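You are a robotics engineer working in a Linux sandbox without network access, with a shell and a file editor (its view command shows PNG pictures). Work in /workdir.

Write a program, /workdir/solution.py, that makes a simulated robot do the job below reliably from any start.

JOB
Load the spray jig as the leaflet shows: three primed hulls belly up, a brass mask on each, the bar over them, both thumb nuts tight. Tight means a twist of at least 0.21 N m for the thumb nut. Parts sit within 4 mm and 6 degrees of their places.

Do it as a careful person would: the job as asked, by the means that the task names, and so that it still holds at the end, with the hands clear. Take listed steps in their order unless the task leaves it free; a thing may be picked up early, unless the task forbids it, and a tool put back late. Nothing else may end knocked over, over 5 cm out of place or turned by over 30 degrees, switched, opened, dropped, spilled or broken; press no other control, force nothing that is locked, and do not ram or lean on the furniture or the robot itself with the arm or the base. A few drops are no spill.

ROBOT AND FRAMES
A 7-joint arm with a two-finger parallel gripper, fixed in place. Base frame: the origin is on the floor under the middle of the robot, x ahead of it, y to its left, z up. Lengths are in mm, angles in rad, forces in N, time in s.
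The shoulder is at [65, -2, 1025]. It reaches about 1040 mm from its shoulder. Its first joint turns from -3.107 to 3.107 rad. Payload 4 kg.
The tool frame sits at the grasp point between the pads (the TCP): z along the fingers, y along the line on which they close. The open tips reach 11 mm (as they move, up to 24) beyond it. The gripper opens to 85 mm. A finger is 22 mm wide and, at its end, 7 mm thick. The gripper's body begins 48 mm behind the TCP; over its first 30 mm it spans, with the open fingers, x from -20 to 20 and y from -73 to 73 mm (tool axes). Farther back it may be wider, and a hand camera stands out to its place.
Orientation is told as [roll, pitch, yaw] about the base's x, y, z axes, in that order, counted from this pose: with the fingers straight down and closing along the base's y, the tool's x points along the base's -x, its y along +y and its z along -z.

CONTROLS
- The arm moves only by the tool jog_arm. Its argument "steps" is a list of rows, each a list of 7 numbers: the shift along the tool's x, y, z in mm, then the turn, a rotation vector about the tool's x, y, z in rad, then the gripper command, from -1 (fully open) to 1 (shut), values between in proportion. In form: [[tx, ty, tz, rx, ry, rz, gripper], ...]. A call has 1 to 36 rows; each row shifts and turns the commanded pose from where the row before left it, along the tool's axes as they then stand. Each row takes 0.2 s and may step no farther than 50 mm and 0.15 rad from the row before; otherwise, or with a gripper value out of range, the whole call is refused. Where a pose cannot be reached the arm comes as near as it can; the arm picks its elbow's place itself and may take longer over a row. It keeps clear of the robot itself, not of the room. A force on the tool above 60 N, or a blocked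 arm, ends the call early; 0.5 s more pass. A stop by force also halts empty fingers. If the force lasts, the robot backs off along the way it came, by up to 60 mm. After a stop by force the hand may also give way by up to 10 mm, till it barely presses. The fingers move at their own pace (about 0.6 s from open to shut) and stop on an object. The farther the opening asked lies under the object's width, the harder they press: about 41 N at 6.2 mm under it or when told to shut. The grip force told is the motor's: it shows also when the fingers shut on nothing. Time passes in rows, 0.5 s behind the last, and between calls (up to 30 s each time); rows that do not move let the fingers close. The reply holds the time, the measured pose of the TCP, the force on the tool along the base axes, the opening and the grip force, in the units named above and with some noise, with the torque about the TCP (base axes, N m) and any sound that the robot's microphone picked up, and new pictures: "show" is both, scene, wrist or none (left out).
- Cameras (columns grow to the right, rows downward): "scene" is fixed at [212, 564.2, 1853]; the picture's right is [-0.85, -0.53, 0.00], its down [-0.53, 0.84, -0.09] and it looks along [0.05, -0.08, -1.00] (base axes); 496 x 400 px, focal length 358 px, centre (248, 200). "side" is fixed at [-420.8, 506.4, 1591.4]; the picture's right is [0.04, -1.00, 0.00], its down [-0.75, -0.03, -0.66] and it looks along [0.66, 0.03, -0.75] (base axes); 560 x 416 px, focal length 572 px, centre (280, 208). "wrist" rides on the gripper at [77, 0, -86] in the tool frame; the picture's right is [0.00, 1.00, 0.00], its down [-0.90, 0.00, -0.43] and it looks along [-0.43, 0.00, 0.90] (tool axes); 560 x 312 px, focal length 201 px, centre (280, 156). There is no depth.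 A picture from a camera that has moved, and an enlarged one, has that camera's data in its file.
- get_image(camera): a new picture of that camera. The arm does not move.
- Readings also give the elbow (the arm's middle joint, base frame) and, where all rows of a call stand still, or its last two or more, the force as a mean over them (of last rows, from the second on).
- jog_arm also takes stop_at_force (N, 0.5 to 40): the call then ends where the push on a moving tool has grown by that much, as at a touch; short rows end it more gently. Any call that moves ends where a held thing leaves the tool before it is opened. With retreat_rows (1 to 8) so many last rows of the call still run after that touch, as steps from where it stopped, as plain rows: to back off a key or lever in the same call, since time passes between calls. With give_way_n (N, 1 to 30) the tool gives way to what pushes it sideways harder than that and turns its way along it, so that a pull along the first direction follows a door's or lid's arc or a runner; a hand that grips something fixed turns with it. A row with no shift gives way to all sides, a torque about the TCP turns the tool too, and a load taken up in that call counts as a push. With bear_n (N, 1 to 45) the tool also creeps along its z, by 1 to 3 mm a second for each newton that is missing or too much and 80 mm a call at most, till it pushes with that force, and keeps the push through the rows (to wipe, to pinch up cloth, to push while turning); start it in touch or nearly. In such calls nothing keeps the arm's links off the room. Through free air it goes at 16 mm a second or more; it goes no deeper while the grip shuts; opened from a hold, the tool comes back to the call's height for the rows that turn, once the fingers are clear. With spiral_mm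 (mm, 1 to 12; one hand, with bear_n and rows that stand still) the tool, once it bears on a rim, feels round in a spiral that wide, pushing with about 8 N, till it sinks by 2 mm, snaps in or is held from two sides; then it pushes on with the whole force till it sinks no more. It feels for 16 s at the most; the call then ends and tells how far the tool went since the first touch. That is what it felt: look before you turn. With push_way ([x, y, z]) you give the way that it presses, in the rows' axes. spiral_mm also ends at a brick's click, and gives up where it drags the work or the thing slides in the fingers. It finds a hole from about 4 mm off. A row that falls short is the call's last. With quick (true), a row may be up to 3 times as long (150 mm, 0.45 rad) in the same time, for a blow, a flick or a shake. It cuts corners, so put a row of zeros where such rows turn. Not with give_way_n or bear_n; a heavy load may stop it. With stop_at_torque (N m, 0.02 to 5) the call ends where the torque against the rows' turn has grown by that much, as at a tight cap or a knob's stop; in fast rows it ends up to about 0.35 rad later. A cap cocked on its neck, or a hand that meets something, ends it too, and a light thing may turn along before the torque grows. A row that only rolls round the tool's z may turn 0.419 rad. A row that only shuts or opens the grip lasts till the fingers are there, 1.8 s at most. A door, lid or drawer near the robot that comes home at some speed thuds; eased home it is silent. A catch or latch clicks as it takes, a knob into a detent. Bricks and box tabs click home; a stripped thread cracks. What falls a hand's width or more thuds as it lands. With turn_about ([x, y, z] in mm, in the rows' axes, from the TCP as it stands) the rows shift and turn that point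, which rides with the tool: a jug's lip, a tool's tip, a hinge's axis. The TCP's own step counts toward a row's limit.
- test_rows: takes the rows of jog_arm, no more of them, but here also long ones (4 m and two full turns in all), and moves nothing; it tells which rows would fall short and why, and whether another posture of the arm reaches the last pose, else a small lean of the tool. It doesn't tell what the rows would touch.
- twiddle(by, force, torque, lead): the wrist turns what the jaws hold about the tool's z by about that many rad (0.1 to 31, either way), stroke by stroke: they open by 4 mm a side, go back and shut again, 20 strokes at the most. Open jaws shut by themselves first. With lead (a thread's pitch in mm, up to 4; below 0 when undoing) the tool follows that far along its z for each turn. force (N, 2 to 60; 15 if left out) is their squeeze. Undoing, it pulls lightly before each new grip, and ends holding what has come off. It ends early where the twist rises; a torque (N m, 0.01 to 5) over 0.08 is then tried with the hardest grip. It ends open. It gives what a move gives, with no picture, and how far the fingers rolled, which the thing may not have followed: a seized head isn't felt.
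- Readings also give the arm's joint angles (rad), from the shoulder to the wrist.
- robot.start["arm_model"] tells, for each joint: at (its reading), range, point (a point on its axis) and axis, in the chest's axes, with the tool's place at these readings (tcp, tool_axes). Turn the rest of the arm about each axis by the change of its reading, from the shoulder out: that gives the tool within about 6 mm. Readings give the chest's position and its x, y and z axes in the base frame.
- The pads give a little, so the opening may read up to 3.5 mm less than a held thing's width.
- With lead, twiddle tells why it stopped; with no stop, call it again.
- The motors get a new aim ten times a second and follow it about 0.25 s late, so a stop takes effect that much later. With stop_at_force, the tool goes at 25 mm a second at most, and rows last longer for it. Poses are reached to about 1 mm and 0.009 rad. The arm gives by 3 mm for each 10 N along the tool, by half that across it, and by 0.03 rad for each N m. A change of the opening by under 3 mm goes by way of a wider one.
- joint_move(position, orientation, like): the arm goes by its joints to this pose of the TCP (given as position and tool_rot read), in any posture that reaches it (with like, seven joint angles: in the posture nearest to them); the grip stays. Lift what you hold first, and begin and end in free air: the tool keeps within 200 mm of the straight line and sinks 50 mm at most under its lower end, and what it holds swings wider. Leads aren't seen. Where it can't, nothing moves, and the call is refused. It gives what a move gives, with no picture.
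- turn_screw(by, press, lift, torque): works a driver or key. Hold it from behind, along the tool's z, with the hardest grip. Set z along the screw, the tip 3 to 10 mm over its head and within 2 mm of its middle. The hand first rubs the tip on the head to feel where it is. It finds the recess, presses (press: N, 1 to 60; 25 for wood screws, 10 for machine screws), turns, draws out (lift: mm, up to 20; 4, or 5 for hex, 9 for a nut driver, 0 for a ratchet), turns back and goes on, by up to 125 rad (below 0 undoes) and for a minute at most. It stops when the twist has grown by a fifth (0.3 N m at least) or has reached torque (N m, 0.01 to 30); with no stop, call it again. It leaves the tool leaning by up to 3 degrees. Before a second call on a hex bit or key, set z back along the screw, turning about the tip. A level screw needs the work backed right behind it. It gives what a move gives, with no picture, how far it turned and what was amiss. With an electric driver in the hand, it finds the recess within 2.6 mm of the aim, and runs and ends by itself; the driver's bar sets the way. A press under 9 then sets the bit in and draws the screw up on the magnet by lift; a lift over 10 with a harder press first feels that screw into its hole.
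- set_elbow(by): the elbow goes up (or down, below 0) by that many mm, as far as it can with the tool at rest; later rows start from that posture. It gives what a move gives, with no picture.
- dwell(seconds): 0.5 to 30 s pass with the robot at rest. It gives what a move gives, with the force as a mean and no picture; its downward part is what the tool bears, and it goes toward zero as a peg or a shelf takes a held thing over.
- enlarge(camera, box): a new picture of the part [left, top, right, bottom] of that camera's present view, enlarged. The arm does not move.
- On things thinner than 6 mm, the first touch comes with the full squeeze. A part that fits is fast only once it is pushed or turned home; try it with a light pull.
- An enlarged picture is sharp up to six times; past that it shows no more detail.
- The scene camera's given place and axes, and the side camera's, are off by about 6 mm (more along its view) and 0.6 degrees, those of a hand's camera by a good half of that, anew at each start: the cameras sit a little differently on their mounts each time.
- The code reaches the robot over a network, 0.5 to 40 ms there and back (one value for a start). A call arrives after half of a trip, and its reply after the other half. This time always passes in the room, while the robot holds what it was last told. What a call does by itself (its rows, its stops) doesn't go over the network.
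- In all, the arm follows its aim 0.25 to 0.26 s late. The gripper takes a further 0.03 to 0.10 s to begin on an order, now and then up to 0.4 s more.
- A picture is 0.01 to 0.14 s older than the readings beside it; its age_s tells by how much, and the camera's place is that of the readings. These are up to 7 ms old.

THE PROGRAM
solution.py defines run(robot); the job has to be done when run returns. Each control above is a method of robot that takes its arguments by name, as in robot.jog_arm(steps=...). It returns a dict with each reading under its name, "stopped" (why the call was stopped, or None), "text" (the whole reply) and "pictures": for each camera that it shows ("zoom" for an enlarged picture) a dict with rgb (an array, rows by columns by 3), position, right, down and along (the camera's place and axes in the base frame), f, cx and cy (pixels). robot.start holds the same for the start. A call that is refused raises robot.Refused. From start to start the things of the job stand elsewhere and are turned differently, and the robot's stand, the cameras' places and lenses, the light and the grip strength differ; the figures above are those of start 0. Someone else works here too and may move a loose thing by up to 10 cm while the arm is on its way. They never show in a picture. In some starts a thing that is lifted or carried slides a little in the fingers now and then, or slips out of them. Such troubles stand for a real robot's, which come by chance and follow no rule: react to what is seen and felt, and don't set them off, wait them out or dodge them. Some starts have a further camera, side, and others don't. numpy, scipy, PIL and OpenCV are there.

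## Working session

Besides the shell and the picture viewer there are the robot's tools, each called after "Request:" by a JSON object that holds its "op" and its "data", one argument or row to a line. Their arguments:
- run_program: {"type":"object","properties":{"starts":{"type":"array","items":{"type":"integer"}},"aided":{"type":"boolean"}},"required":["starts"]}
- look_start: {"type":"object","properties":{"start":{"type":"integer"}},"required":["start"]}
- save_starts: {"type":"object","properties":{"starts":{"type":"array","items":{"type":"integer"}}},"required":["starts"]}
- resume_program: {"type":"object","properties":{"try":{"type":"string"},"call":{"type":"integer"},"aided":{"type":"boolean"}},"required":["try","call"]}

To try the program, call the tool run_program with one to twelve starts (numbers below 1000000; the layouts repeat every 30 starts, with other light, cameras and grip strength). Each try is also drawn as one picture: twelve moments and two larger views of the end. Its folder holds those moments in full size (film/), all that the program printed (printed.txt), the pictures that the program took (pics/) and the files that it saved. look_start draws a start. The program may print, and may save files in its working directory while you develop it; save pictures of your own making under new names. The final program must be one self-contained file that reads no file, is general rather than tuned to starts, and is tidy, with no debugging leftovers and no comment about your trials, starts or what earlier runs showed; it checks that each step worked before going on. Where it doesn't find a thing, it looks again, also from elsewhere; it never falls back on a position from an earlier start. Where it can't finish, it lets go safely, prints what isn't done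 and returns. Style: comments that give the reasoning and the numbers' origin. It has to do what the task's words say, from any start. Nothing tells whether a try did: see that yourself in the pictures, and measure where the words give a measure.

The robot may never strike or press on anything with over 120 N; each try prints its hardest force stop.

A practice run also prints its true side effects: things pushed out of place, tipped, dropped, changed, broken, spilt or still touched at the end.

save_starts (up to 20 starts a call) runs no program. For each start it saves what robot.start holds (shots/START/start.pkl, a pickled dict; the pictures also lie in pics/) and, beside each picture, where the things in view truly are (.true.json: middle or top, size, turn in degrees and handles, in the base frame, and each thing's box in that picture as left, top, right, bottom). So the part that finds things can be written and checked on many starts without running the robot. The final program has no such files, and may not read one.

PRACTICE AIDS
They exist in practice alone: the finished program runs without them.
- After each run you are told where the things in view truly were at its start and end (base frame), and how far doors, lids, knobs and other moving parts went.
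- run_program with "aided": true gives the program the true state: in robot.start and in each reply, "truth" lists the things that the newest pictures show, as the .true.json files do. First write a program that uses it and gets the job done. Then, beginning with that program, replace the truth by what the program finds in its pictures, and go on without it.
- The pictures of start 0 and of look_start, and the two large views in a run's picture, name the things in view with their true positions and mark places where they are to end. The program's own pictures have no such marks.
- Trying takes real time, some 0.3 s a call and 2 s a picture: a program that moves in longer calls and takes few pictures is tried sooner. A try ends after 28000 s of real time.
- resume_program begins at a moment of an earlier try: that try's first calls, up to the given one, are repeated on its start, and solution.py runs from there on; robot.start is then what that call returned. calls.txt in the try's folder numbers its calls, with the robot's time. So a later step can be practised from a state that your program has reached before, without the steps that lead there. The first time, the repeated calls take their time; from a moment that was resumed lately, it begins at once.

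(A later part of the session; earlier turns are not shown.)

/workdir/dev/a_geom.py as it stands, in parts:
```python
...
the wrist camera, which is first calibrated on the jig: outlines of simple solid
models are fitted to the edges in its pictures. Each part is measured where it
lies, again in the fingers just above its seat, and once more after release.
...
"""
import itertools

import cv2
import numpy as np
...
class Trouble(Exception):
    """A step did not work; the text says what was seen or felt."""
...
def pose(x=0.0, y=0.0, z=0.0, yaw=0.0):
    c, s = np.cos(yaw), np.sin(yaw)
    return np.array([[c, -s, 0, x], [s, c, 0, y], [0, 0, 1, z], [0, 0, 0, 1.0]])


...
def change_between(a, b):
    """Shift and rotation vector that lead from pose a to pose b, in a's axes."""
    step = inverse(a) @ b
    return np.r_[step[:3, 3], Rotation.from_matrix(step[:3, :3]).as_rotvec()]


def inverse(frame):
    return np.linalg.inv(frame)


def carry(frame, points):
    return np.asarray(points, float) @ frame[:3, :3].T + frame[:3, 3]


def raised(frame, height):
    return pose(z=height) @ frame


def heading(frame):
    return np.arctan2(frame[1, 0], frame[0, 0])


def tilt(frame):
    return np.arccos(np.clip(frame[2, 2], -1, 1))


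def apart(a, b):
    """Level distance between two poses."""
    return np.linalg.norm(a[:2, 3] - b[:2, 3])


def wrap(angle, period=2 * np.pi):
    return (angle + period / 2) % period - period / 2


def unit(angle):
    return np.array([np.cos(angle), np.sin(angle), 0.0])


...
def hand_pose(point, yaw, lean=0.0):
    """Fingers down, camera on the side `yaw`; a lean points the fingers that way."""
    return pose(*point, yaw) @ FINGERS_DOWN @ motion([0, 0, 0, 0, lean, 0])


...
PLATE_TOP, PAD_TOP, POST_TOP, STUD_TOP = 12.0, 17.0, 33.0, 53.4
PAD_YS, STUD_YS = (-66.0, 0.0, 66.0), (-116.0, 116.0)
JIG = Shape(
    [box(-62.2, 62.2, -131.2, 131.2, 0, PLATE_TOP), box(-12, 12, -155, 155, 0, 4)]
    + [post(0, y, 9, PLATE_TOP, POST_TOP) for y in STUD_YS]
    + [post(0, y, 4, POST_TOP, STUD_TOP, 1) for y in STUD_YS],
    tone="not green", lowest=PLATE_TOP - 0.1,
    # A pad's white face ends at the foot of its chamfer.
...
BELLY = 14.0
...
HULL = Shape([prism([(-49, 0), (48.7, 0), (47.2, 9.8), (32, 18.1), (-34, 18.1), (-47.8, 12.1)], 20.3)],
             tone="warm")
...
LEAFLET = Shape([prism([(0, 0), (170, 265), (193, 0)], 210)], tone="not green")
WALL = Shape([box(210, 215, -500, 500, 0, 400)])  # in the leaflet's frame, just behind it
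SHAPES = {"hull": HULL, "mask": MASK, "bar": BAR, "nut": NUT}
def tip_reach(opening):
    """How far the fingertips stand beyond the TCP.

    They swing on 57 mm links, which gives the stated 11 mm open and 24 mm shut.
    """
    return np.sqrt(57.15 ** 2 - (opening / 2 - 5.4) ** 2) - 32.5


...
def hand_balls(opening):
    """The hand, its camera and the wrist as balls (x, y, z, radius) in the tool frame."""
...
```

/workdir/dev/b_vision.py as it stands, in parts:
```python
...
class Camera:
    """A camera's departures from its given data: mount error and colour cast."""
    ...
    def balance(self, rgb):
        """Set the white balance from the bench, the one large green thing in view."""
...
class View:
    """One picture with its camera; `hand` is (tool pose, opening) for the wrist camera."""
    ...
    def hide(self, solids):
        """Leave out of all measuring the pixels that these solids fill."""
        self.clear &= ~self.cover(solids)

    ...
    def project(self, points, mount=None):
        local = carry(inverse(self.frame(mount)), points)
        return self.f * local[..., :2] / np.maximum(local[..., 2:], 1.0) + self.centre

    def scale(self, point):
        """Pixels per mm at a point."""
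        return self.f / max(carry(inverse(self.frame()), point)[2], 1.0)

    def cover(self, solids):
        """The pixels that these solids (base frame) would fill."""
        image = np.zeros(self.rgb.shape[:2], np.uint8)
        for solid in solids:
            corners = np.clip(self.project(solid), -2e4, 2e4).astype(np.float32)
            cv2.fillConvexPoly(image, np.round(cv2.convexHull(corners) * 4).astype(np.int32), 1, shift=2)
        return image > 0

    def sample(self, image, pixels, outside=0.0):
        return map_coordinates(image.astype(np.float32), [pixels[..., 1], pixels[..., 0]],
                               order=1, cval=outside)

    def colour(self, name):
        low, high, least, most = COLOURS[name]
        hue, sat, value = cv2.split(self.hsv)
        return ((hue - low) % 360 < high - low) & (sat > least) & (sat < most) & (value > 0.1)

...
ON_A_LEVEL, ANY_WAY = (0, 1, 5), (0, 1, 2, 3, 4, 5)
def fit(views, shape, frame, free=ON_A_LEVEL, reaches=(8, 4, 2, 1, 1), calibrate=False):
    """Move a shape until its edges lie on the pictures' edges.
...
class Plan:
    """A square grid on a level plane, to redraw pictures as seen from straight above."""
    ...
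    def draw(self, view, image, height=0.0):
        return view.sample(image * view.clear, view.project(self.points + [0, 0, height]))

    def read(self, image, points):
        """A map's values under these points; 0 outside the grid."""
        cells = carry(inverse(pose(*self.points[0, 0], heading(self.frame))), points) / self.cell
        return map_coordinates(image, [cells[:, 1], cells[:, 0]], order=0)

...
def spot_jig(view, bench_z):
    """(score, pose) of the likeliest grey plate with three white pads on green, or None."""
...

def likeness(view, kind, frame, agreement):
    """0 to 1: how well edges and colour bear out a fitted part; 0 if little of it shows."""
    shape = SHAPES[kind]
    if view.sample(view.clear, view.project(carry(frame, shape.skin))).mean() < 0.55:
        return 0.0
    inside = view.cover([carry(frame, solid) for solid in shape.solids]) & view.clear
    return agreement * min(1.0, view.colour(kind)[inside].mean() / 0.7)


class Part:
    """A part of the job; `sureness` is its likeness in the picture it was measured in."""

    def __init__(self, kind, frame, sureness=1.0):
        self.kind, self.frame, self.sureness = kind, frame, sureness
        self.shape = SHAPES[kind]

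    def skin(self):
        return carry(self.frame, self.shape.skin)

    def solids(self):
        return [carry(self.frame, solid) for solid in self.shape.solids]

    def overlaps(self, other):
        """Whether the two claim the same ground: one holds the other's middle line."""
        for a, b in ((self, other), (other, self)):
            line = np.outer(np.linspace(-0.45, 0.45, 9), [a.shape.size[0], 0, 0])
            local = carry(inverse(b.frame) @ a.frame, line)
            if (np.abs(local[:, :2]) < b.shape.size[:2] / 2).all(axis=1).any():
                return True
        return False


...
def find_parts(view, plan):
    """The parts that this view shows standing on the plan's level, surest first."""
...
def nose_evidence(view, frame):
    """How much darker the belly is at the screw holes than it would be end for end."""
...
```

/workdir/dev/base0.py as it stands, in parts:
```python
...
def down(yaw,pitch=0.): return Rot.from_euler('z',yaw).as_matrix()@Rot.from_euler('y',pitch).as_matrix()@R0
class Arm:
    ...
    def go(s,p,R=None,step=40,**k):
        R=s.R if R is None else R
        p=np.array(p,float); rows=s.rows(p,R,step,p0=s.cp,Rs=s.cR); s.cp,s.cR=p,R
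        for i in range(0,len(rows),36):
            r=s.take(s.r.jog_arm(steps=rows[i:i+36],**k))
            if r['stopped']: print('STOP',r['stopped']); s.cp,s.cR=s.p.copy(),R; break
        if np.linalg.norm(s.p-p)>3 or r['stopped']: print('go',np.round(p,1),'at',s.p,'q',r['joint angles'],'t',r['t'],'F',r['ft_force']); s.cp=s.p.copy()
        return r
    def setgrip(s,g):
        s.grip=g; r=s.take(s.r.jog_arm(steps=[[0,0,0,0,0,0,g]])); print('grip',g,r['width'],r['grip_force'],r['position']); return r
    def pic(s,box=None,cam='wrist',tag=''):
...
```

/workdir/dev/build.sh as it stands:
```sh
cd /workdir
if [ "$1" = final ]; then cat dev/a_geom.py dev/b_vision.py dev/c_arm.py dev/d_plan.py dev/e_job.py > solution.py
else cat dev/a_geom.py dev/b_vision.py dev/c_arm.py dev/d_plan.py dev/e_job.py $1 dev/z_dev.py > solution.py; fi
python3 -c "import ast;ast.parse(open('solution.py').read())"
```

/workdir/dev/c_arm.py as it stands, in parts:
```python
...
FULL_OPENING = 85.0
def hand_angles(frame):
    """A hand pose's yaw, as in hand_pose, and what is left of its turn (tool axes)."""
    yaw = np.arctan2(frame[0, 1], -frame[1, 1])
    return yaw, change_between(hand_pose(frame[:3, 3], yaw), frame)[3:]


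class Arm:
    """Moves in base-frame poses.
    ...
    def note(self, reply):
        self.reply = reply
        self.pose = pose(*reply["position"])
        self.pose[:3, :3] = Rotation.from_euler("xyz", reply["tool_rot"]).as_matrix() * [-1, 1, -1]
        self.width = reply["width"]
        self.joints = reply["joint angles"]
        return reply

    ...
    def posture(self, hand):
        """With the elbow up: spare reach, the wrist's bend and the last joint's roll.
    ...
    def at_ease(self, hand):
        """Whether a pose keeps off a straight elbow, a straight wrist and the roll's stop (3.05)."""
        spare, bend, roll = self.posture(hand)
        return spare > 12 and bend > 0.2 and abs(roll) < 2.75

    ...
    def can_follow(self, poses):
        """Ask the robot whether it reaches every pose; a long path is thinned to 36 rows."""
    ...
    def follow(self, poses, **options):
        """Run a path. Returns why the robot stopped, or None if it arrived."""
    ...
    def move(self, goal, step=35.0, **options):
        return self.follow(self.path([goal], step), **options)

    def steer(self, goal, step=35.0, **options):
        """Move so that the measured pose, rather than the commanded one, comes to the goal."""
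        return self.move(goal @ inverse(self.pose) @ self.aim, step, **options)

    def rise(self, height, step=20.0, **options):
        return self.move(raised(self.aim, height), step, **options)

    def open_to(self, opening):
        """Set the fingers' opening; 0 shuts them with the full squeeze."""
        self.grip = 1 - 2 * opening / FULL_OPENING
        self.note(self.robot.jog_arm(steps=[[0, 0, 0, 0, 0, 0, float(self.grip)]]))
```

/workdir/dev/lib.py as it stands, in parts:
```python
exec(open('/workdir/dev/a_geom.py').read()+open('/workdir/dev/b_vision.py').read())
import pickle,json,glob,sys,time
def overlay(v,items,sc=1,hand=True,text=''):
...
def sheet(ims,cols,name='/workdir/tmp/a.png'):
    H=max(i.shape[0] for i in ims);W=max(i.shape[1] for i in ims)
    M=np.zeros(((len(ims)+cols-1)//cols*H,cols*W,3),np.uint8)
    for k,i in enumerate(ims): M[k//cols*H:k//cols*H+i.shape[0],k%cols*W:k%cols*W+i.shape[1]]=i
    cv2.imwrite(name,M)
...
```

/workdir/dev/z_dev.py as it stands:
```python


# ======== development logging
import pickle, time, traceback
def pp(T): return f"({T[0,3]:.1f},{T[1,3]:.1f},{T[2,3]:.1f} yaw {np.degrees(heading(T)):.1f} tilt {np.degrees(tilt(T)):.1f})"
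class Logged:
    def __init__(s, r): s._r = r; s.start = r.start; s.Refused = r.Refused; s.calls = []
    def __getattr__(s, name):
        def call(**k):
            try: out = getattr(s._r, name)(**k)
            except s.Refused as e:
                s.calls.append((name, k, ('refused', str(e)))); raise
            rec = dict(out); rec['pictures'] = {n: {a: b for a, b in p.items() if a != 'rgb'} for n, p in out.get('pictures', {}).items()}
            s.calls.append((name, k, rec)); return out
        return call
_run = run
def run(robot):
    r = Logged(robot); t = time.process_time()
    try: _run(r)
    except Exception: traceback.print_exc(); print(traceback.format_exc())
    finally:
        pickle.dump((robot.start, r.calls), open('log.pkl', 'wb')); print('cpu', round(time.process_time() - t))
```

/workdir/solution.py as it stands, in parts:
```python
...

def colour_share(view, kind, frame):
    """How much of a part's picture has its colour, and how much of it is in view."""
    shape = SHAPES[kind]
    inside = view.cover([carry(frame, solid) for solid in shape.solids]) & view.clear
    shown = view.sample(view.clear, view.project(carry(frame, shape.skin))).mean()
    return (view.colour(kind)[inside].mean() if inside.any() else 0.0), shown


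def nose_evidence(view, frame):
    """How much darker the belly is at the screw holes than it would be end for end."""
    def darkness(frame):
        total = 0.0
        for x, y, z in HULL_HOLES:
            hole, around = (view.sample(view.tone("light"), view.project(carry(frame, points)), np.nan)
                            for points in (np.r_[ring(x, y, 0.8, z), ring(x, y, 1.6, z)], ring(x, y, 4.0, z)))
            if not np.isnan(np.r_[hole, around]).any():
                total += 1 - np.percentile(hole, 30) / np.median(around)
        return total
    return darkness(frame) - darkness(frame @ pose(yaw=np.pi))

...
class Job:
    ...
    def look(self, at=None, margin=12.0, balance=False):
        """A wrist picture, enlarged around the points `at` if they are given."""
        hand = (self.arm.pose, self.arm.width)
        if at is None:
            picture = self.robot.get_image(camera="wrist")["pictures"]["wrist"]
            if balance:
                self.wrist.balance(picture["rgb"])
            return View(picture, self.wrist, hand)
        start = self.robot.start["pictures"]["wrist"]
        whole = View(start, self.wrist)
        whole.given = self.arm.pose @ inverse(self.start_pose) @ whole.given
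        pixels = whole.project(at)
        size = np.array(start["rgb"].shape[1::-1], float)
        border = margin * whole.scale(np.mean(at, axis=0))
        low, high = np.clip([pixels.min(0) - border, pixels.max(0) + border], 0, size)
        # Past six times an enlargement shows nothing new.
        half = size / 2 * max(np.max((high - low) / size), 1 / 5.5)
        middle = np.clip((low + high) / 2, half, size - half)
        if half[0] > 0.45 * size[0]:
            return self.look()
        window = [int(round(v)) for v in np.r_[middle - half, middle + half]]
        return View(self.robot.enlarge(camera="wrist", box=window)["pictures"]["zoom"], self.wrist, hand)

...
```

```bash
cd /workdir && cat > dev/d_plan.py <<'E'
# ---------------------------------------------------------------- planning

# The leaflet's steps: each part's kind and its seat in the jig's frame. A hull
# stands on the plate around its pad, a mask's plate lies on the hull's belly, the
# bar on the masks' blocks and the posts, and a nut ends on the bar.
STEPS = ([("hull", pose(0.7, y, PLATE_TOP)) for y in PAD_YS]
         + [("mask", pose(0, y, PLATE_TOP + BELLY - 13)) for y in PAD_YS]
         + [("bar", pose(0, 0, POST_TOP, np.pi / 2))]
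         + [("nut", pose(0, y, POST_TOP + 10)) for y in STUD_YS])

# The width between the pads, and the fingertips' height over the part's foot. A
# mask is held by its peg, since on its seat the hull's tracks flank its plate.
GRIPS = {"hull": (40.7, 3.0), "mask": (11.6, 22.5), "bar": (26.0, 2.0), "nut": (27.8, 5.0)}

TRAVEL = 70.0  # a carried part's foot over the bench; seated pegs stand 56 mm high


class Grasp:
    """A hand pose on a part, with the part's pose in the shut fingers (tool frame)."""

    def __init__(self, part, hand, held, opening, cost):
        self.part, self.hand, self.held = part, hand, held
        self.opening = opening  # to come down with
        self.cost = cost  # how awkward it is
        self.place = None  # where it is to put the part
        self.final = False  # whether that place is the part's seat


class Bench:
    """What stands where, and what the hand can do among those things."""

    def __init__(self, arm, jig, leaflet):
        self.arm, self.jig, self.leaflet = arm, jig, leaflet
        self.loose, self.fitted = [], []
        self.plan = Plan(jig @ pose(60), 280, 560, 2.5)
        self.bare = np.zeros(self.plan.points.shape[:2], bool)  # cells seen as bare bench

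    def obstacles(self, without=None):
        parts = [part.skin() for part in self.loose + self.fitted if part is not without]
        fixed = [carry(self.jig, JIG.skin), carry(self.leaflet, LEAFLET.skin), carry(self.leaflet, WALL.skin)]
        return cKDTree(np.concatenate(fixed + parts))

    def room(self, obstacles, hand, opening):
        """The least gap between the hand and the obstacles."""
        balls = hand_balls(opening)
        return np.min(obstacles.query(carry(hand, balls[:, :3]), distance_upper_bound=150)[0] - balls[:, 3])

    def access(self, obstacles, hand, opening):
        """The least gap on the way straight down to a hand pose; -1 if the arm is ill at ease."""
        if not (self.arm.at_ease(hand) and self.arm.at_ease(raised(hand, TRAVEL))):
            return -1.0
        return min(self.room(obstacles, raised(hand, height), opening) for height in (0, 15, 40, TRAVEL))

    def grasps(self, part, obstacles, skew=0.0):
        """The ways to take hold of a part, easiest first.

        Beyond about 700 mm the hand has to lean. It leans only about the line on
        which the fingers close, so the part stays level between the pads. With a
        `skew` the fingers come down askew and turn the part as they close.
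        """
        width, tips = GRIPS[part.kind]
        if part.kind in ("hull", "bar"):
            yaws = [heading(part.frame) + end + turn for end in (0, np.pi) for turn in {skew, -skew}]
            shifts = (0, -12, 12, -22, 22)
        else:
            yaws, shifts = self.arm.bearing(part.frame) + np.arange(-20, 21) * 0.13, (0,)
        found = []
        for yaw, shift, lean in itertools.product(yaws, shifts, np.arange(11) * 0.1):
            # A finger is 22 mm wide, so a lean brings one corner of its tip down.
            tip = carry(part.frame, [shift, 0, tips + 11 * np.sin(lean)]) + 5 * np.sin(lean) * unit(yaw)
            hand = hand_pose(tip, yaw, lean) @ pose(z=-tip_reach(width))
            turn = wrap(yaw - heading(part.frame), np.pi) if skew else 0.0
            turned = part.frame @ pose(shift, yaw=turn) @ pose(-shift)
            for play in (16, 7):
                # Leaning, a finger takes up as much as 31 mm along the part's side.
                opening = width / np.cos(skew) + 31 * np.tan(skew) + play
                gap = self.access(obstacles, hand, opening)
                if gap > 2 and (not skew or obstacles.query(carry(turned, part.shape.skin))[0].min() > 3):
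                    cost = (10 * lean + 0.06 * abs(shift) + 0.2 * (16 - play) + 0.3 * max(0, 10 - gap)
                            + 0.2 * self.arm.posture(hand)[2] ** 2 + 15 * skew)
                    found.append(Grasp(part, hand, inverse(hand) @ turned, opening, cost))
                if gap > 10 or gap == -1:
                    break
        return sorted(found, key=lambda grasp: grasp.cost)

    def to_seat(self, grasps, seat, obstacles):
        """The easiest of these grasps that can also put the part on its seat, or None."""
        for grasp in grasps:
            kind = grasp.part.kind
            # A nut is screwed on about the tool's axis, so it has to be held straight.
            if np.pi - tilt(grasp.hand) > (0.01 if kind == "nut" else 0.25):
                continue
            turns = {"hull": [0], "nut": np.arange(12) * np.pi / 6}.get(kind, [0, np.pi])
            hands = [seat @ pose(yaw=turn) @ inverse(grasp.held) for turn in turns]
            for hand in sorted(hands, key=lambda hand: abs(self.arm.posture(hand)[2])):
                if self.access(obstacles, hand, GRIPS[kind][0] + 8) > 1:
                    grasp.place, grasp.final = hand @ grasp.held, True
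                    return grasp
        return None

    def to_rest(self, grasps, obstacles):
        """A grasp that moves its part to bare bench where it is easier to take, or None."""
        room = cv2.distanceTransform(self.bare.astype(np.uint8), cv2.DIST_L2, 5) * self.plan.cell
        spots = [pose(*spot) for spot in self.plan.points[::8, ::8][room[::8, ::8] > 25]]
        for grasp in grasps[:4]:
            part, options = grasp.part, []
            twist = heading(grasp.hand @ grasp.held) - hand_angles(grasp.hand)[0]
            for spot, turn in itertools.product(spots, (0, -0.4, 0.4, -0.8, 0.8)):
                distance = self.arm.distance(spot)
                # A hull's nose that points at the robot asks for a roll that the wrist lacks.
                nose_in = part.kind == "hull" and abs(wrap(turn + twist)) > 2.6
                if 420 < distance < max(self.arm.distance(part.frame) - 40, 660) and not nose_in:
                    options.append((max(distance - 660, 0) + 0.2 * apart(spot, part.frame) + 30 * abs(turn),
                                    spot @ pose(yaw=self.arm.bearing(spot) + turn + twist)))
            for _, place in sorted(options, key=lambda option: option[0]):
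                points = carry(place, part.shape.skin[::8])
                if (self.plan.read(room, points).min() > 12 and obstacles.query(points)[0].min() > 22
                        and self.access(obstacles, place @ inverse(grasp.held), grasp.opening) > 5):
                    grasp.place = place
                    return grasp
        return None

    def choose(self, parts, seat):
        """The best next move for one of these parts: to the seat if that can be done."""
        obstacles = {part: self.obstacles(part) for part in parts}
        plain = {part: self.grasps(part, obstacles[part]) for part in parts}
        moves = [self.to_seat(plain[part], seat, obstacles[part]) for part in parts]
        if not any(moves):
            moves = [self.to_rest(plain[part], obstacles[part]) for part in parts]
        for skew in (0.15, 0.3, 0.45):
            if not any(moves):
                moves = [self.to_rest(self.grasps(part, obstacles[part], skew), obstacles[part])
                         for part in parts if part.kind == "hull"]
        return min(filter(None, moves), key=lambda grasp: grasp.cost, default=None)

    def pull(self, part):
        """Where shut fingertips begin and end a pull that turns a far hull toward the arm.

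        Pulled 30 mm from its middle, a 100 x 41 mm footprint turns about a point
        32 mm from the middle on the other side (its radius of gyration is 31 mm).
        """
        obstacles, own = self.obstacles(part), cKDTree(part.skin())
        bearing = self.arm.bearing(part.frame)
        far = np.sign(part.frame[:3, 1] @ unit(bearing))
        outward = far * part.frame[:3, 1]
        for end in sorted((-1, 1), key=lambda end: end * part.frame[:3, 0] @ unit(bearing)):
            pivot = part.frame @ pose(-32 * end)
            swings = [pivot @ pose(yaw=end * far * -angle) @ inverse(pivot) for angle in (0.35, 0.7)]
            if min(obstacles.query(carry(swing, part.skin()))[0].min() for swing in swings) < 6:
                continue
            touch = carry(part.frame, [30 * end, 20.3 * far, 0])
            for lean, turn in itertools.product(np.arange(4, 10) * 0.1, (0, -0.2, 0.2, -0.4, 0.4)):
                hand = hand_pose(touch + [0, 0, 4 + 11 * np.sin(lean)], bearing + turn, lean) @ pose(z=-tip_reach(0))
                while self.room(own, hand, 0) < 1:
                    hand = pose(*(2 * outward)) @ hand
                first, last = pose(*(4 * outward)) @ hand, pose(*(carry(swings[-1], touch) - touch)) @ hand
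                if self.access(obstacles, first, 0) > 5 and self.access(obstacles, last, 0) > 5:
                    return first, last
        return None

    def routes(self, goal, opening, grasp=None):
        """Clear paths to a hand pose: straight, or by the lane in front of the leaflet."""
        obstacles = self.obstacles(grasp and grasp.part)

        def in_lane(hand):
            back = max(0.0, carry(inverse(self.jig), hand[:3, 3])[0] - 20)
            return pose(*(-back * self.jig[:3, 0])) @ hand

        def gap(hand):
            load = obstacles.query(carry(hand @ grasp.held, grasp.part.shape.skin[::4]))[0] if grasp else []
            return min([*load, self.room(obstacles, hand, opening)])

        start = self.arm.aim
        least = min(10.0, gap(start) - 1, gap(goal) - 1)
        for vias in ([], [in_lane(start)], [in_lane(goal)], [in_lane(start), in_lane(goal)]):
            if all(gap(hand) > least for hand in self.arm.path(vias + [goal], 15.0)):
                yield vias + [goal]

    def viewpoint(self, point, distance, turn=0.0):
        """A hand pose whose camera sees a point from this far, clear of the fingers."""
        # The open part of the picture is centred 10 degrees off the tool's z.
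        offset = np.array([77, 0, -86]) + distance * np.array([-np.sin(0.17), 0, np.cos(0.17)])
        obstacles = self.obstacles()
        for lean, more in itertools.product((0.2, 0.0, 0.35, 0.5, 0.65, 0.8), (0, -0.5, 0.5)):
            hand = hand_pose(point, heading(self.jig) + turn + more, lean) @ pose(*-offset)
            if self.arm.at_ease(hand) and self.room(obstacles, hand, FULL_OPENING) > 25:
                return hand
        return None


E
cat > dev/e_job.py <<'E'
# ---------------------------------------------------------------- the job

USUAL_BENCH_HEIGHT = 740.0  # only where the first fit begins; a touch then measures it

# How far over its seat a part first can meet something: the pad's top, the hull's
# belly, the pegs' tops and the stud's top.
ENTRY = {"hull": 5.0, "mask": 13.0, "bar": 23.0, "nut": STUD_TOP - POST_TOP - 10}


class Job:
    def __init__(self, robot):
        self.robot, self.arm = robot, Arm(robot)
        self.wrist = Camera()
        self.first_view = View(robot.start["pictures"]["wrist"], self.wrist)
        self.lens = inverse(self.arm.pose) @ self.first_view.given  # the camera in the tool frame
        self.jig = self.bench = None

    # ------------------------------------------------------------ looking

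    def look(self, at=None, margin=12.0):
        """A wrist picture, enlarged around the points `at` if they are given."""
        hand = (self.arm.pose, self.arm.width)
        if at is not None:
            whole = self.first_view
            whole.given = self.arm.pose @ self.lens
            pixels = whole.project(at)
            size = np.array(whole.rgb.shape[1::-1], float)
            border = margin * whole.scale(np.mean(at, axis=0))
            low, high = np.clip([pixels.min(0) - border, pixels.max(0) + border], 0, size)
            # Past six times an enlargement shows nothing new.
            half = size / 2 * max(np.max((high - low) / size), 1 / 5.5)
            if half[0] < 0.45 * size[0]:
                middle = np.clip((low + high) / 2, half, size - half)
                window = [int(round(v)) for v in np.r_[middle - half, middle + half]]
                return View(self.robot.enlarge(camera="wrist", box=window)["pictures"]["zoom"], self.wrist, hand)
        return View(self.robot.get_image(camera="wrist")["pictures"]["wrist"], self.wrist, hand)

    def over_jig(self, x, y, z, yaw=0.0, lean=0.0):
        return hand_pose(carry(self.jig, [x, y, z]), heading(self.jig) + yaw, lean)

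    def find_jig(self):
        pictures = self.robot.start["pictures"]
        for name in ("side", "scene"):
            if name in pictures:
                camera = Camera()
                camera.balance(pictures[name]["rgb"])
                found = spot_jig(View(pictures[name], camera), USUAL_BENCH_HEIGHT)
                if found and found[0] > 0.6:
                    self.jig = found[1]
                    return

    def calibrate(self):
        """Find the jig, the bench's height and the wrist camera's mount, each to a fraction of a mm."""
        arm = self.arm
        arm.open_to(FULL_OPENING)
        self.go(self.over_jig(-60, 0, 300, 0, 0.3))
        picture = self.robot.get_image(camera="wrist")["pictures"]["wrist"]
        self.wrist.balance(picture["rgb"])
        overview = View(picture, self.wrist, (arm.pose, arm.width))
        self.jig, agreement = fit([overview], JIG, spot_jig(overview, USUAL_BENCH_HEIGHT)[1], reaches=(12, 6, 3, 2))
        # Seen from three sides, a shift of the camera can't pass for a shift of the jig.
        views = []
        for place in ((0, -60, 85, -1.7), (-25, 0, 125, 0), (0, 60, 85, 1.7), (-30, 0, 80, 0)):
            self.go(self.over_jig(*place))
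            views.append(self.look(carry(self.jig, JIG.solids[0])))
        self.jig, agreement = fit(views, JIG, self.jig, ON_A_LEVEL, (10, 5, 2.5, 1), calibrate=True)
        # Nor can pictures tell a low bench from a high camera, so the middle pad is touched.
        arm.open_to(0)
        self.go(self.over_jig(0, 0, 70))
        if not arm.move(self.over_jig(0, 0, 15), 3, stop_at_force=3):
            raise Trouble("the fingers felt no pad on the jig")
        self.jig[2, 3] = arm.pose[2, 3] - tip_reach(0) - PAD_TOP + 0.5
        self.go(self.over_jig(0, 0, 100))
        arm.open_to(FULL_OPENING)
        self.jig, agreement = fit(views, JIG, self.jig, ON_A_LEVEL, (4, 2, 1, 1, 1), calibrate=True)
        dbg("jig", pp(self.jig), round(agreement, 2), (self.wrist.mount * [1, 1, 1, 1000, 1000, 1000]).round(1))
        leaflet, agreement = fit([overview], LEAFLET, self.jig @ pose(118), reaches=(25, 12, 6, 3))
        dbg("leaflet", pp(inverse(self.jig) @ leaflet), round(agreement, 2))
        self.bench = Bench(arm, self.jig, leaflet)
        self.take_stock(overview)

    def take_stock(self, view):
        """Bring the list of loose parts and the map of bare bench up to date from a wide view."""
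        bench = self.bench
        view.hide([carry(bench.leaflet, LEAFLET.solids[0])] + [s for part in bench.fitted for s in part.solids()])
        bench.bare |= bench.plan.draw(view, view.colour("bench")) > 0.9
        bench.loose = [part for part in bench.loose if not is_gone(view, part)]
        for new in find_parts(view, bench.plan):
            rivals = [part for part in bench.loose if part.overlaps(new)]
            if all(new.sureness > part.sureness - 0.1 for part in rivals):
                if rivals and rivals[0].frame[:3, 0] @ new.frame[:3, 0] < 0:  # keep a hull's nose
                    new.frame = new.frame @ pose(yaw=np.pi)
                bench.loose = [part for part in bench.loose if part not in rivals] + [new]
        dbg("stock", " ".join(p.kind[0] + err(p.kind, p.frame) for p in bench.loose))

    def glance(self, point, distance=380.0, turn=0.0):
        hand = self.bench.viewpoint(point, distance, turn)
        if hand is not None:
            self.arm.open_to(FULL_OPENING)
            self.travel(hand)
            self.take_stock(self.look())

    def survey(self):
        """Look over the bench until every part that is still needed has been seen."""
        needed = Counter(kind for kind, _ in STEPS[len(self.bench.fitted):])
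        for x, y in ((10, -300), (10, 300), (200, 320), (200, -320), (-40, 0)):
            self.glance(carry(self.jig, [x, y, 0]))
            if y > 0 and not needed - Counter(part.kind for part in self.bench.loose):
                return

    def measure(self, part):
        """Measure a loose part from close above. Returns whether it is still about there."""
        view = self.look(carry(part.frame, part.shape.corners), 18)
        frame, agreement = fit([view], part.shape, part.frame, reaches=(10, 5, 2.5, 1, 1))
        if part.kind == "hull":
            dbg("nose", round(nose_evidence(view, frame), 2))
            if nose_evidence(view, frame) < 0:
                frame, agreement = fit([view], HULL, frame @ pose(yaw=np.pi), reaches=(2, 1, 1))
        dbg("measure", part.kind, err(part.kind, frame), round(agreement, 2), round(likeness(view, part.kind, frame, agreement), 2))
        if likeness(view, part.kind, frame, agreement) < 0.5:
            return False
        part.frame, part.sureness = frame, 1.0
        return True

    def see_held(self, grasp):
        """Measure how a part lies in the fingers."""
        shape, expected = grasp.part.shape, self.arm.pose @ grasp.held
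        view = self.look(carry(expected, shape.corners))
        frame, agreement = fit([view], shape, expected, ANY_WAY, (5, 2.5, 1, 1, 1))
        dbg("held any", fmt(change_between(expected, frame)), round(agreement, 2))
        frame, agreement = fit([view], shape, expected, ON_A_LEVEL, (5, 2.5, 1, 1, 1))
        dbg("held lev", fmt(change_between(expected, frame)), round(agreement, 2))
        grasp.held = inverse(self.arm.pose) @ frame

    # ------------------------------------------------------------ moving

    def go(self, goal, step=35.0):
        stopped = self.arm.move(goal, step)
        if stopped:
            raise Trouble(stopped)

    def travel(self, goal, grasp=None):
        for goals in self.bench.routes(goal, self.arm.width, grasp):
            path = self.arm.path(goals, 25.0 if grasp else 35.0)
            if self.arm.can_follow(path):
                stopped = self.arm.follow(path)
                if stopped:
                    raise Trouble(stopped)
                return
        raise Trouble("no clear way for the hand")

    def at_travel_height(self, place):
        return raised(place, self.jig[2, 3] + TRAVEL - place[2, 3])

    # ------------------------------------------------------------ handling

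    def approach(self, kind, seat):
        """Bring the hand over a part of this kind. Returns the grasp, freshly measured."""
        bench = self.bench
        for _ in range(8):
            parts = [part for part in bench.loose if part.kind == kind]
            grasp = bench.choose(parts, seat)
            if grasp is None:
                raise Trouble(f"no {kind} in reach")
            part, before = grasp.part, grasp.part.frame
            dbg("plan", kind, f"D{self.arm.distance(before):.0f} lean {np.pi - tilt(grasp.hand):.1f} cost {grasp.cost:.1f}", grasp.final)
            self.arm.open_to(grasp.opening)
            self.travel(raised(grasp.hand, TRAVEL))
            if not self.measure(part):
                bench.loose.remove(part)
                self.glance(before[:3, 3])
                continue
            if kind == "nut":
                part.frame = pose(*part.frame[:3, 3], heading(before))
            if apart(before, part.frame) < 8 and abs(wrap(heading(part.frame) - heading(before))) < 0.1:
                grasp.hand = part.frame @ inverse(before) @ grasp.hand
                return grasp
        raise Trouble(f"the {kind} would not stay where it was seen")

    def take(self, grasp):
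        arm, kind = self.arm, grasp.part.kind
        for height in (20, 6, 0):
            if arm.steer(raised(grasp.hand, height), 5, stop_at_force=6):
                raise Trouble(f"the fingers met something beside the {kind}")
        dbg("at grasp", fmt(change_between(grasp.hand, arm.pose)))
        arm.open_to(0)
        dbg("width", arm.width, arm.reply["grip_force"], arm.reply["ft_force"])
        if abs(arm.width - GRIPS[kind][0]) > 4:
            raise Trouble(f"the fingers shut to {arm.width:.0f} mm, which is not the {kind}")
        self.see_held(grasp)
        stopped = arm.rise(TRAVEL, 12)
        if stopped:
            raise Trouble(stopped)

    def lower(self, grasp, entry):
        """Bring a held part down on its place till it bears. Returns how far above it stopped."""
        arm = self.arm
        self.travel(self.at_travel_height(grasp.place) @ inverse(grasp.held), grasp)
        arm.steer(raised(grasp.place, entry + 9) @ inverse(grasp.held), 10)
        self.see_held(grasp)
        for height in (entry + 6, entry + 4, entry + 2):
            arm.steer(raised(grasp.place, height) @ inverse(grasp.held), 3, stop_at_force=4)
            dbg("  off", fmt(change_between(raised(grasp.place, height), arm.pose @ grasp.held)))
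        stopped = arm.steer(raised(grasp.place, -4) @ inverse(grasp.held), 2, stop_at_force=4)
        arm.note(self.robot.dwell(seconds=0.5))
        dbg("  down", fmt(change_between(grasp.place, arm.pose @ grasp.held)), arm.reply["mean force"], arm.reply["torque"], stopped)
        return (arm.pose @ grasp.held)[2, 3] - grasp.place[2, 3]

    def let_go(self, grasp):
        arm = self.arm
        arm.open_to(GRIPS[grasp.part.kind][0] + 8)
        arm.rise(15, 5)
        arm.rise(TRAVEL - 15)

    def screw_on(self, grasp):
        arm = self.arm
        for _ in range(4):
            reply = arm.note(self.robot.twiddle(by=20, force=15, torque=0.3, lead=1.25))
            dbg(reply["text"].replace("\n", " | "))
            arm.aim = arm.pose.copy()
            arm.grip = 1 - 2 * arm.width / FULL_OPENING
            if reply["stopped"]:
                break

    def load(self, kind, seat):
        while True:
            grasp = self.approach(kind, seat)
            self.take(grasp)
            self.lower(grasp, ENTRY[kind] if grasp.final else 0)
            if kind == "nut" and grasp.final:
                self.screw_on(grasp)
            self.let_go(grasp)
            part = grasp.part
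            part.frame = grasp.place
            view = self.look(carry(part.frame, part.shape.corners))
            for free in (ON_A_LEVEL, ANY_WAY):
                frame, agreement = fit([view], part.shape, part.frame, free, (4, 2, 1, 1))
                dbg("  put", fmt(change_between(part.frame, frame)), round(agreement, 2), err(kind, frame))
            if grasp.final:
                self.bench.loose.remove(part)
                self.bench.fitted.append(part)
                return


def run(robot):
    job = Job(robot)
    job.find_jig()
    job.calibrate()
    job.survey()
    for kind, seat in STEPS:
        job.load(kind, job.jig @ seat)
E
python3 - <<'E'
p='/workdir/dev/b_vision.py'; s=open(p).read()
old=s[s.index('def likeness'):s.index('class Part')]
new='''def colour_share(view, kind, frame):
    """How much of a part's place in the picture has its colour; None if little of it shows."""
    shape = SHAPES[kind]
    if view.sample(view.clear, view.project(carry(frame, shape.skin))).mean() < 0.55:
        return None
    return view.colour(kind)[view.cover([carry(frame, solid) for solid in shape.solids]) & view.clear].mean()


def likeness(view, kind, frame, agreement):
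    """0 to 1: how well edges and colour bear out a fitted part."""
    return agreement * min(1.0, (colour_share(view, kind, frame) or 0.0) / 0.7)


def is_gone(view, part):
    share = colour_share(view, part.kind, part.frame)
    return share is not None and share < 0.45


'''
s=s.replace(old,new); open(p,'w').write(s)
p='/workdir/dev/a_geom.py'; s=open(p).read()
s=s.replace("import itertools\n","import itertools\nfrom collections import Counter\n"); open(p,'w').write(s)
p='/workdir/dev/z_dev.py'; s=open(p).read()
s=s.replace("class Logged:",'''LOG = {'truth': None, 'r': None}
def dbg(*a): open('dbg.txt', 'a').write(f"[{len(LOG['r'].calls)}] " + ' '.join(map(str, a)) + '\\n')
def fmt(c): return '(%.1f %.1f %.1f | %.0f %.0f %.0f)' % (*c[:3], *(np.array(c[3:]) * 1000))
def err(kind, T):
    ts = [t for t in (LOG['truth'] or []) if t['name'].endswith(kind)]
    if not ts: return '?'
    t = min(ts, key=lambda t: np.linalg.norm(T[:2, 3] - t['centre'][:2]))
    return '%.0f/%.0f' % (np.linalg.norm(T[:2, 3] - t['centre'][:2]), np.degrees(wrap(heading(T) - np.radians(t['yaw']))) if kind != 'nut' else 0)
class Logged:''').replace("            rec = dict(out);","            if out.get('truth'): LOG['truth'] = out['truth']\n            rec = dict(out);").replace("r = Logged(robot);","r = LOG['r'] = Logged(robot);").replace("except Exception: traceback.print_exc(); print(traceback.format_exc())","except Exception: print(traceback.format_exc()[-900:])")
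open(p,'w').write(s)
E
sh dev/build.sh
```

```text
(no output)
```

Request:
{"op": "run_program", "data": {
  "starts": [16],
  "aided": true
}}

```text
start 16: the program ran to its end; ended at 129 s after 86 calls; force stops 0; side effects: none; picture: runs/009_start16/film.png
truly, at the start (base frame, mm): primed hull middle [80.0, 592.0, 749.0], turned -10.0 degrees; brass belly mask middle [484.0, 149.0, 761.0], turned 119.0 degrees; primed hull middle [193.0, 501.0, 749.0], turned 1.0 degrees; brass belly mask middle [590.0, 143.0, 761.0], turned -39.0 degrees; primed hull middle [199.0, 687.0, 749.0], turned 99.0 degrees; brass belly mask middle [717.0, 247.0, 761.0], turned -119.0 degrees; clamp bar middle [317.0, 330.0, 745.0], turned -48.0 degrees; thumb nut middle [307.0, 643.0, 749.0], turned 59.0 degrees; thumb nut middle [581.0, 278.0, 749.0], turned 147.0 degrees
truly, at the end (base frame, mm): primed hull middle [424.0, 396.0, 761.0], turned 45.0 degrees; brass belly mask middle [484.0, 149.0, 761.0], turned 119.0 degrees; primed hull middle [121.0, 566.0, 749.0], turned 20.0 degrees; brass belly mask middle [590.0, 143.0, 761.0], turned -39.0 degrees; primed hull middle [471.0, 349.0, 761.0], turned 45.0 degrees; brass belly mask middle [717.0, 247.0, 761.0], turned -119.0 degrees; clamp bar middle [317.0, 330.0, 745.0], turned -48.0 degrees; thumb nut middle [307.0, 643.0, 749.0], turned 59.0 degrees; thumb nut middle [581.0, 278.0, 749.0], turned 147.0 degrees; side slide middle [33.0, 681.0, 750.0], turned -40.0 degrees; side slide middle [129.0, 777.0, 750.0], turned -49.0 degrees; hull core insert middle [-4.0, 767.0, 756.0], turned 129.0 degrees; brass gate block middle [78.0, 849.0, 753.0], turned -35.0 degrees; spray jig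 leaflet middle [595.0, 487.0, 873.0], turned -44.0 degrees
Traceback (most recent call last):
  File "solution.py", line 1172, in run
    try: _run(r)
         ~~~~^^^
  File "solution.py", line 1144, in run
    job.load(kind, job.jig @ seat)
    ~~~~~~~~^^^^^^^^^^^^^^^^^^^^^^
  File "solution.py", line 1121, in load
    self.take(grasp)
    ~~~~~~~~~^^^^^^^
  File "solution.py", line 1082, in take
    raise Trouble(f"the fingers shut to {arm.width:.0f} mm, which is not the {kind}")
<run_path>.Trouble: the fingers shut to 0 mm, which is not the hull

cpu 22
```

```bash
cd /workdir && cat runs/009_start16/dbg.txt; ls runs/009_start16/pics | tail -30 | tr '\n' ' '; wc -l solution.py
```

```text
[16] jig (424.3,395.7,740.1 yaw 44.3 tilt 0.0) 0.92 [ 3.6  0.5 -1.5  2.7  3.5  8.3]
[16] leaflet (140.0,0.1,0.0 yaw -0.2 tilt 0.0) 0.16
[16] stock b1/179 n4/0 n3/0 h3/179 h6/179 m2/-1 m3/179 h5/-0 m4/178
[20] stock n4/0 h3/179 h6/179 h5/-0 m1/179 b4/179 n1/0 m0/179 m2/-1
[24] stock m1/179 m0/179 h3/-1 h3/179 h0/180 m6/-1 b3/179 n3/0 n6/0
[24] plan hull D702 lean 0.0 cost 0.7 True
[28] nose 1.13
[28] measure hull 3/-1 0.61 0.61
[31] at grasp (-0.5 0.3 0.2 | 2 -2 6)
[32] width 41.2 37.8 [1.0, 0.4, 0.5]
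[33] held any (-0.7 0.1 0.7 | -6 -3 7) 0.98
[33] held lev (-0.8 0.3 -0.0 | -0 0 4) 0.98
[38] held any (0.4 -0.3 0.8 | -7 7 4) 0.97
[38] held lev (0.3 -0.0 -0.0 | -0 0 -1) 0.87
[39]   off (-0.2 -0.3 -0.5 | -2 7 -8)
[40]   off (-0.1 0.1 0.7 | 7 -4 1)
[41]   off (-0.1 -0.4 -0.6 | -2 -2 1)
[43]   down (0.7 0.5 0.7 | -0 0 1) [1.02, 1.08, 0.83] [0.1, -0.1, 0.02] stopped in row 6: the force on the tool changed by as much as was asked; the commanded pose now lies on the row's line, as far along as the tool got
[47]   put (0.9 0.4 0.0 | 0 0 0) 0.95 1/-1
[47]   put (1.3 0.5 1.8 | 4 -32 -0) 0.95 1/-1
[47] plan hull D595 lean 0.0 cost 0.4 True
[51] nose -1.19
[51] measure hull 1/-0 0.76 0.76
[51] plan hull D593 lean 0.0 cost 0.6 True
[55] nose 1.2
[55] measure hull 1/-0 0.99 0.99
[58] at grasp (0.3 0.0 -0.5 | 0 0 -3)
[59] width 41.2 38.9 [-1.3, -0.2, -0.1]
[60] held any (-0.3 -0.2 0.6 | -15 -3 1) 0.97
[60] held lev (-0.5 0.1 -0.0 | 0 -0 -1) 0.95
[65] held any (1.0 -0.2 0.3 | -5 10 0) 0.95
[65] held lev (1.0 -0.0 -0.0 | -0 -0 -3) 0.98
[66]   off (-0.0 0.6 0.4 | 2 5 -3)
[67]   off (0.5 -1.3 0.2 | 0 -4 -4)
[68]   off (-0.4 0.5 0.2 | -7 5 5)
[70]   down (0.5 0.4 0.7 | 2 4 5) [0.11, -0.15, 0.52] [0.03, -0.01, 0.0] stopped in row 6: the force on the tool changed by as much as was asked; the commanded pose now lies on the row's line, as far along as the tool got
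[74]   put (0.2 0.5 0.0 | 0 0 -3) 0.99 1/-1
[74]   put (0.9 0.4 2.4 | 2 -31 -4) 1.0 2/-1
[74] plan hull D518 lean 0.0 cost 1.4 True
[78] nose -1.15
[78] measure hull 1/-0 0.81 0.81
[78] plan hull D519 lean 0.0 cost 1.0 True
[82] nose 1.35
[82] measure hull 1/-1 0.97 0.97
[85] at grasp (-0.5 0.8 -0.0 | 2 0 3)
[86] width 0.1 27.4 [-0.2, -0.2, 1.1]
012_zoom.json 012_zoom.png 014_zoom.json 014_zoom.png 026_wrist.json 026_wrist.png 031_wrist.json 031_wrist.png 036_zoom.json 036_zoom.png 042_zoom.json 042_zoom.png 048_zoom.json 048_zoom.png 058_zoom.json 058_zoom.png 063_zoom.json 063_zoom.png 069_zoom.json 069_zoom.png 075_zoom.json 075_zoom.png 081_zoom.json 081_zoom.png 091_zoom.json 091_zoom.png 096_zoom.json 096_zoom.png 101_zoom.json 101_zoom.png 1175 solution.py
```

```bash
cd /workdir && cat > tmp/v.py <<'E'
import sys; sys.path.insert(0,'dev')
from lib import *
L=load(sys.argv[1]); want=list(map(int,sys.argv[3:]))
print([l[0] for l in L])
sheet([overlay(v,[],1.0,False,str(n)) for n,v,t in L if n in want],int(sys.argv[2]))
E
python3 tmp/v.py 009_start16 3 3 28 33 38 47 55 60 65 74
```

```text
[3, 5, 7, 9, 11, 20, 24, 28, 33, 38, 47, 51, 55, 60, 65, 74, 78, 82]
```

View /workdir/tmp/a.png

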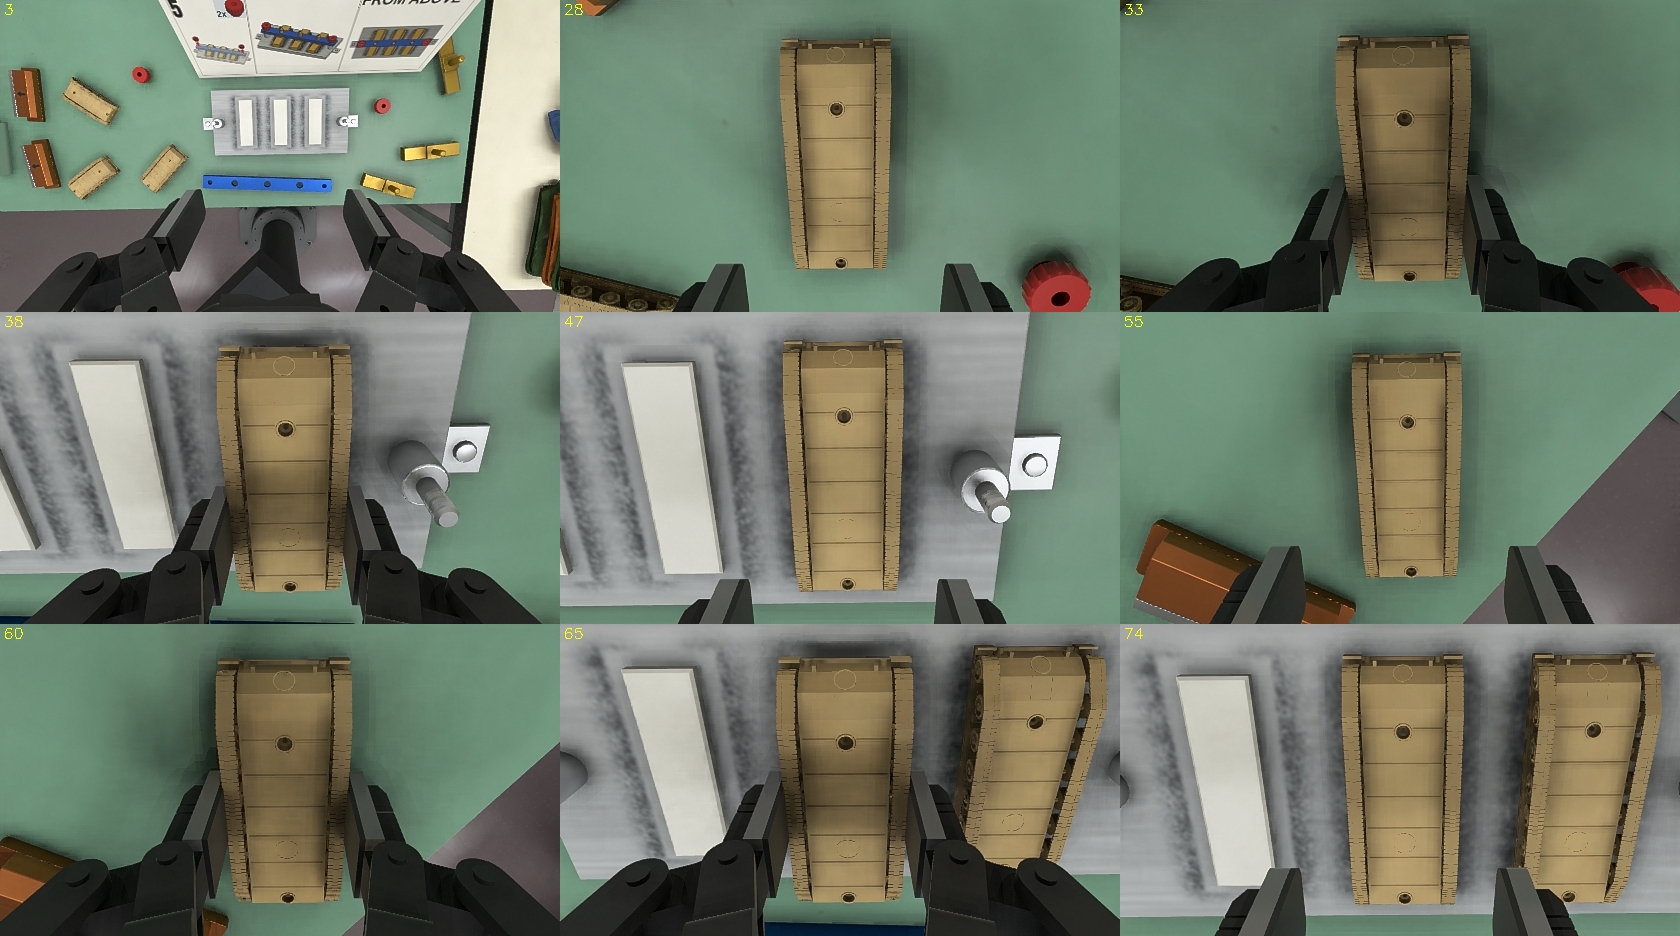

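```bash
cd /workdir && cat > tmp/c.py <<'E'
import sys; sys.path.insert(0,'dev')
from lib import *
L=load('009_start16'); V={n:v for n,v,t in L}; cam=V[3].camera
J0=pose(424.3,395.7,740,np.radians(44.3))
def show(tag,J,a): print(tag,pp(J),round(a,2),(cam.mount*[1,1,1,1e3,1e3,1e3]).round(1))
for use in ([5,7,9,11],[3,5,7,9,11],[3,5,7,9,11,20,24]):
    cam.mount=np.zeros(6); J,a=fit([V[n] for n in use],JIG,J0,ON_A_LEVEL,(10,5,2.5,1,1,1,1,1),calibrate=True); show(use,J,a)
    for n in (3,5,7,9,11,20,24,38,47):
        K,a=fit([V[n]],JIG,J,ON_A_LEVEL,(3,2,1,1)); print('   ',n,(change_between(J,K)*[1,1,1,1e3,1e3,1e3])[[0,1,5]].round(1),round(a,2),end=';')
    print()
h=pose(199,687,740,np.radians(99)); f,a=fit([V[28]],HULL,h,reaches=(5,2,1,1)); print(pp(f),a)
sheet([overlay(V[28],[(HULL,f)],2,False),overlay(V[7],[(JIG,J)],2,False)],1)
E
python3 tmp/c.py
```

```text
[5, 7, 9, 11] (424.3,395.7,740.0 yaw 44.3 tilt 0.0) 0.92 [ 3.6  0.5 -1.4  2.7  3.5  8.3]
    3 [ 0.7 -0.7 -0. ] 1.0;    5 [ 0.1 -0.1  0.3] 0.99;    7 [-0.   0.  -1.3] 0.92;    9 [0.2 1.  0.3] 0.99;    11 [-0.1 -0.   1.1] 0.96;    20 [ 3.4  0.1 -0. ] 1.0;    24 [-2.6 -1.1 -0.9] 1.0;    38 [1.2 0.5 1.8] 0.61;    47 [1.2 0.2 1.1] 0.85;
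[3, 5, 7, 9, 11] (424.4,395.7,740.0 yaw 44.2 tilt 0.0) 0.93 [ 3.9  0.2 -1.4  1.5  2.4  9. ]
    3 [ 0.4 -0.5  0.1] 1.0;    5 [ 0.1 -0.1  0.1] 0.98;    7 [-0.   0.1 -1.3] 0.92;    9 [0.2 1.1 0.2] 0.98;    11 [-0.1 -0.1  1.1] 0.95;    20 [ 3.5  0.5 -0.1] 1.0;    24 [-3.1 -0.7 -0.7] 1.0;    38 [1.3 0.5 1.9] 0.61;    47 [1.3 0.2 1.2] 0.85;
[3, 5, 7, 9, 11, 20, 24] (423.8,395.7,740.0 yaw 44.8 tilt 0.0) 0.92 [ 3.2  0.5 -1.2  1.3  5.4 -1.1]
    3 [ 0.4 -0.8 -0.1] 1.0;    5 [ 0.1 -0.1  0. ] 0.99;    7 [-0.1  0.1 -1.4] 0.92;    9 [1.2 0.3 0.1] 0.97;    11 [-0.1 -0.   1. ] 0.95;    20 [ 0.2  0.2 -0.3] 1.0;    24 [ 0.  -0.7 -0.7] 1.0;    38 [0.6 0.3 2.3] 0.61;    47 [0.5 0.  1.6] 0.85;
(199.3,688.9,740.0 yaw 98.7 tilt 0.0) 0.6349206349206349
```

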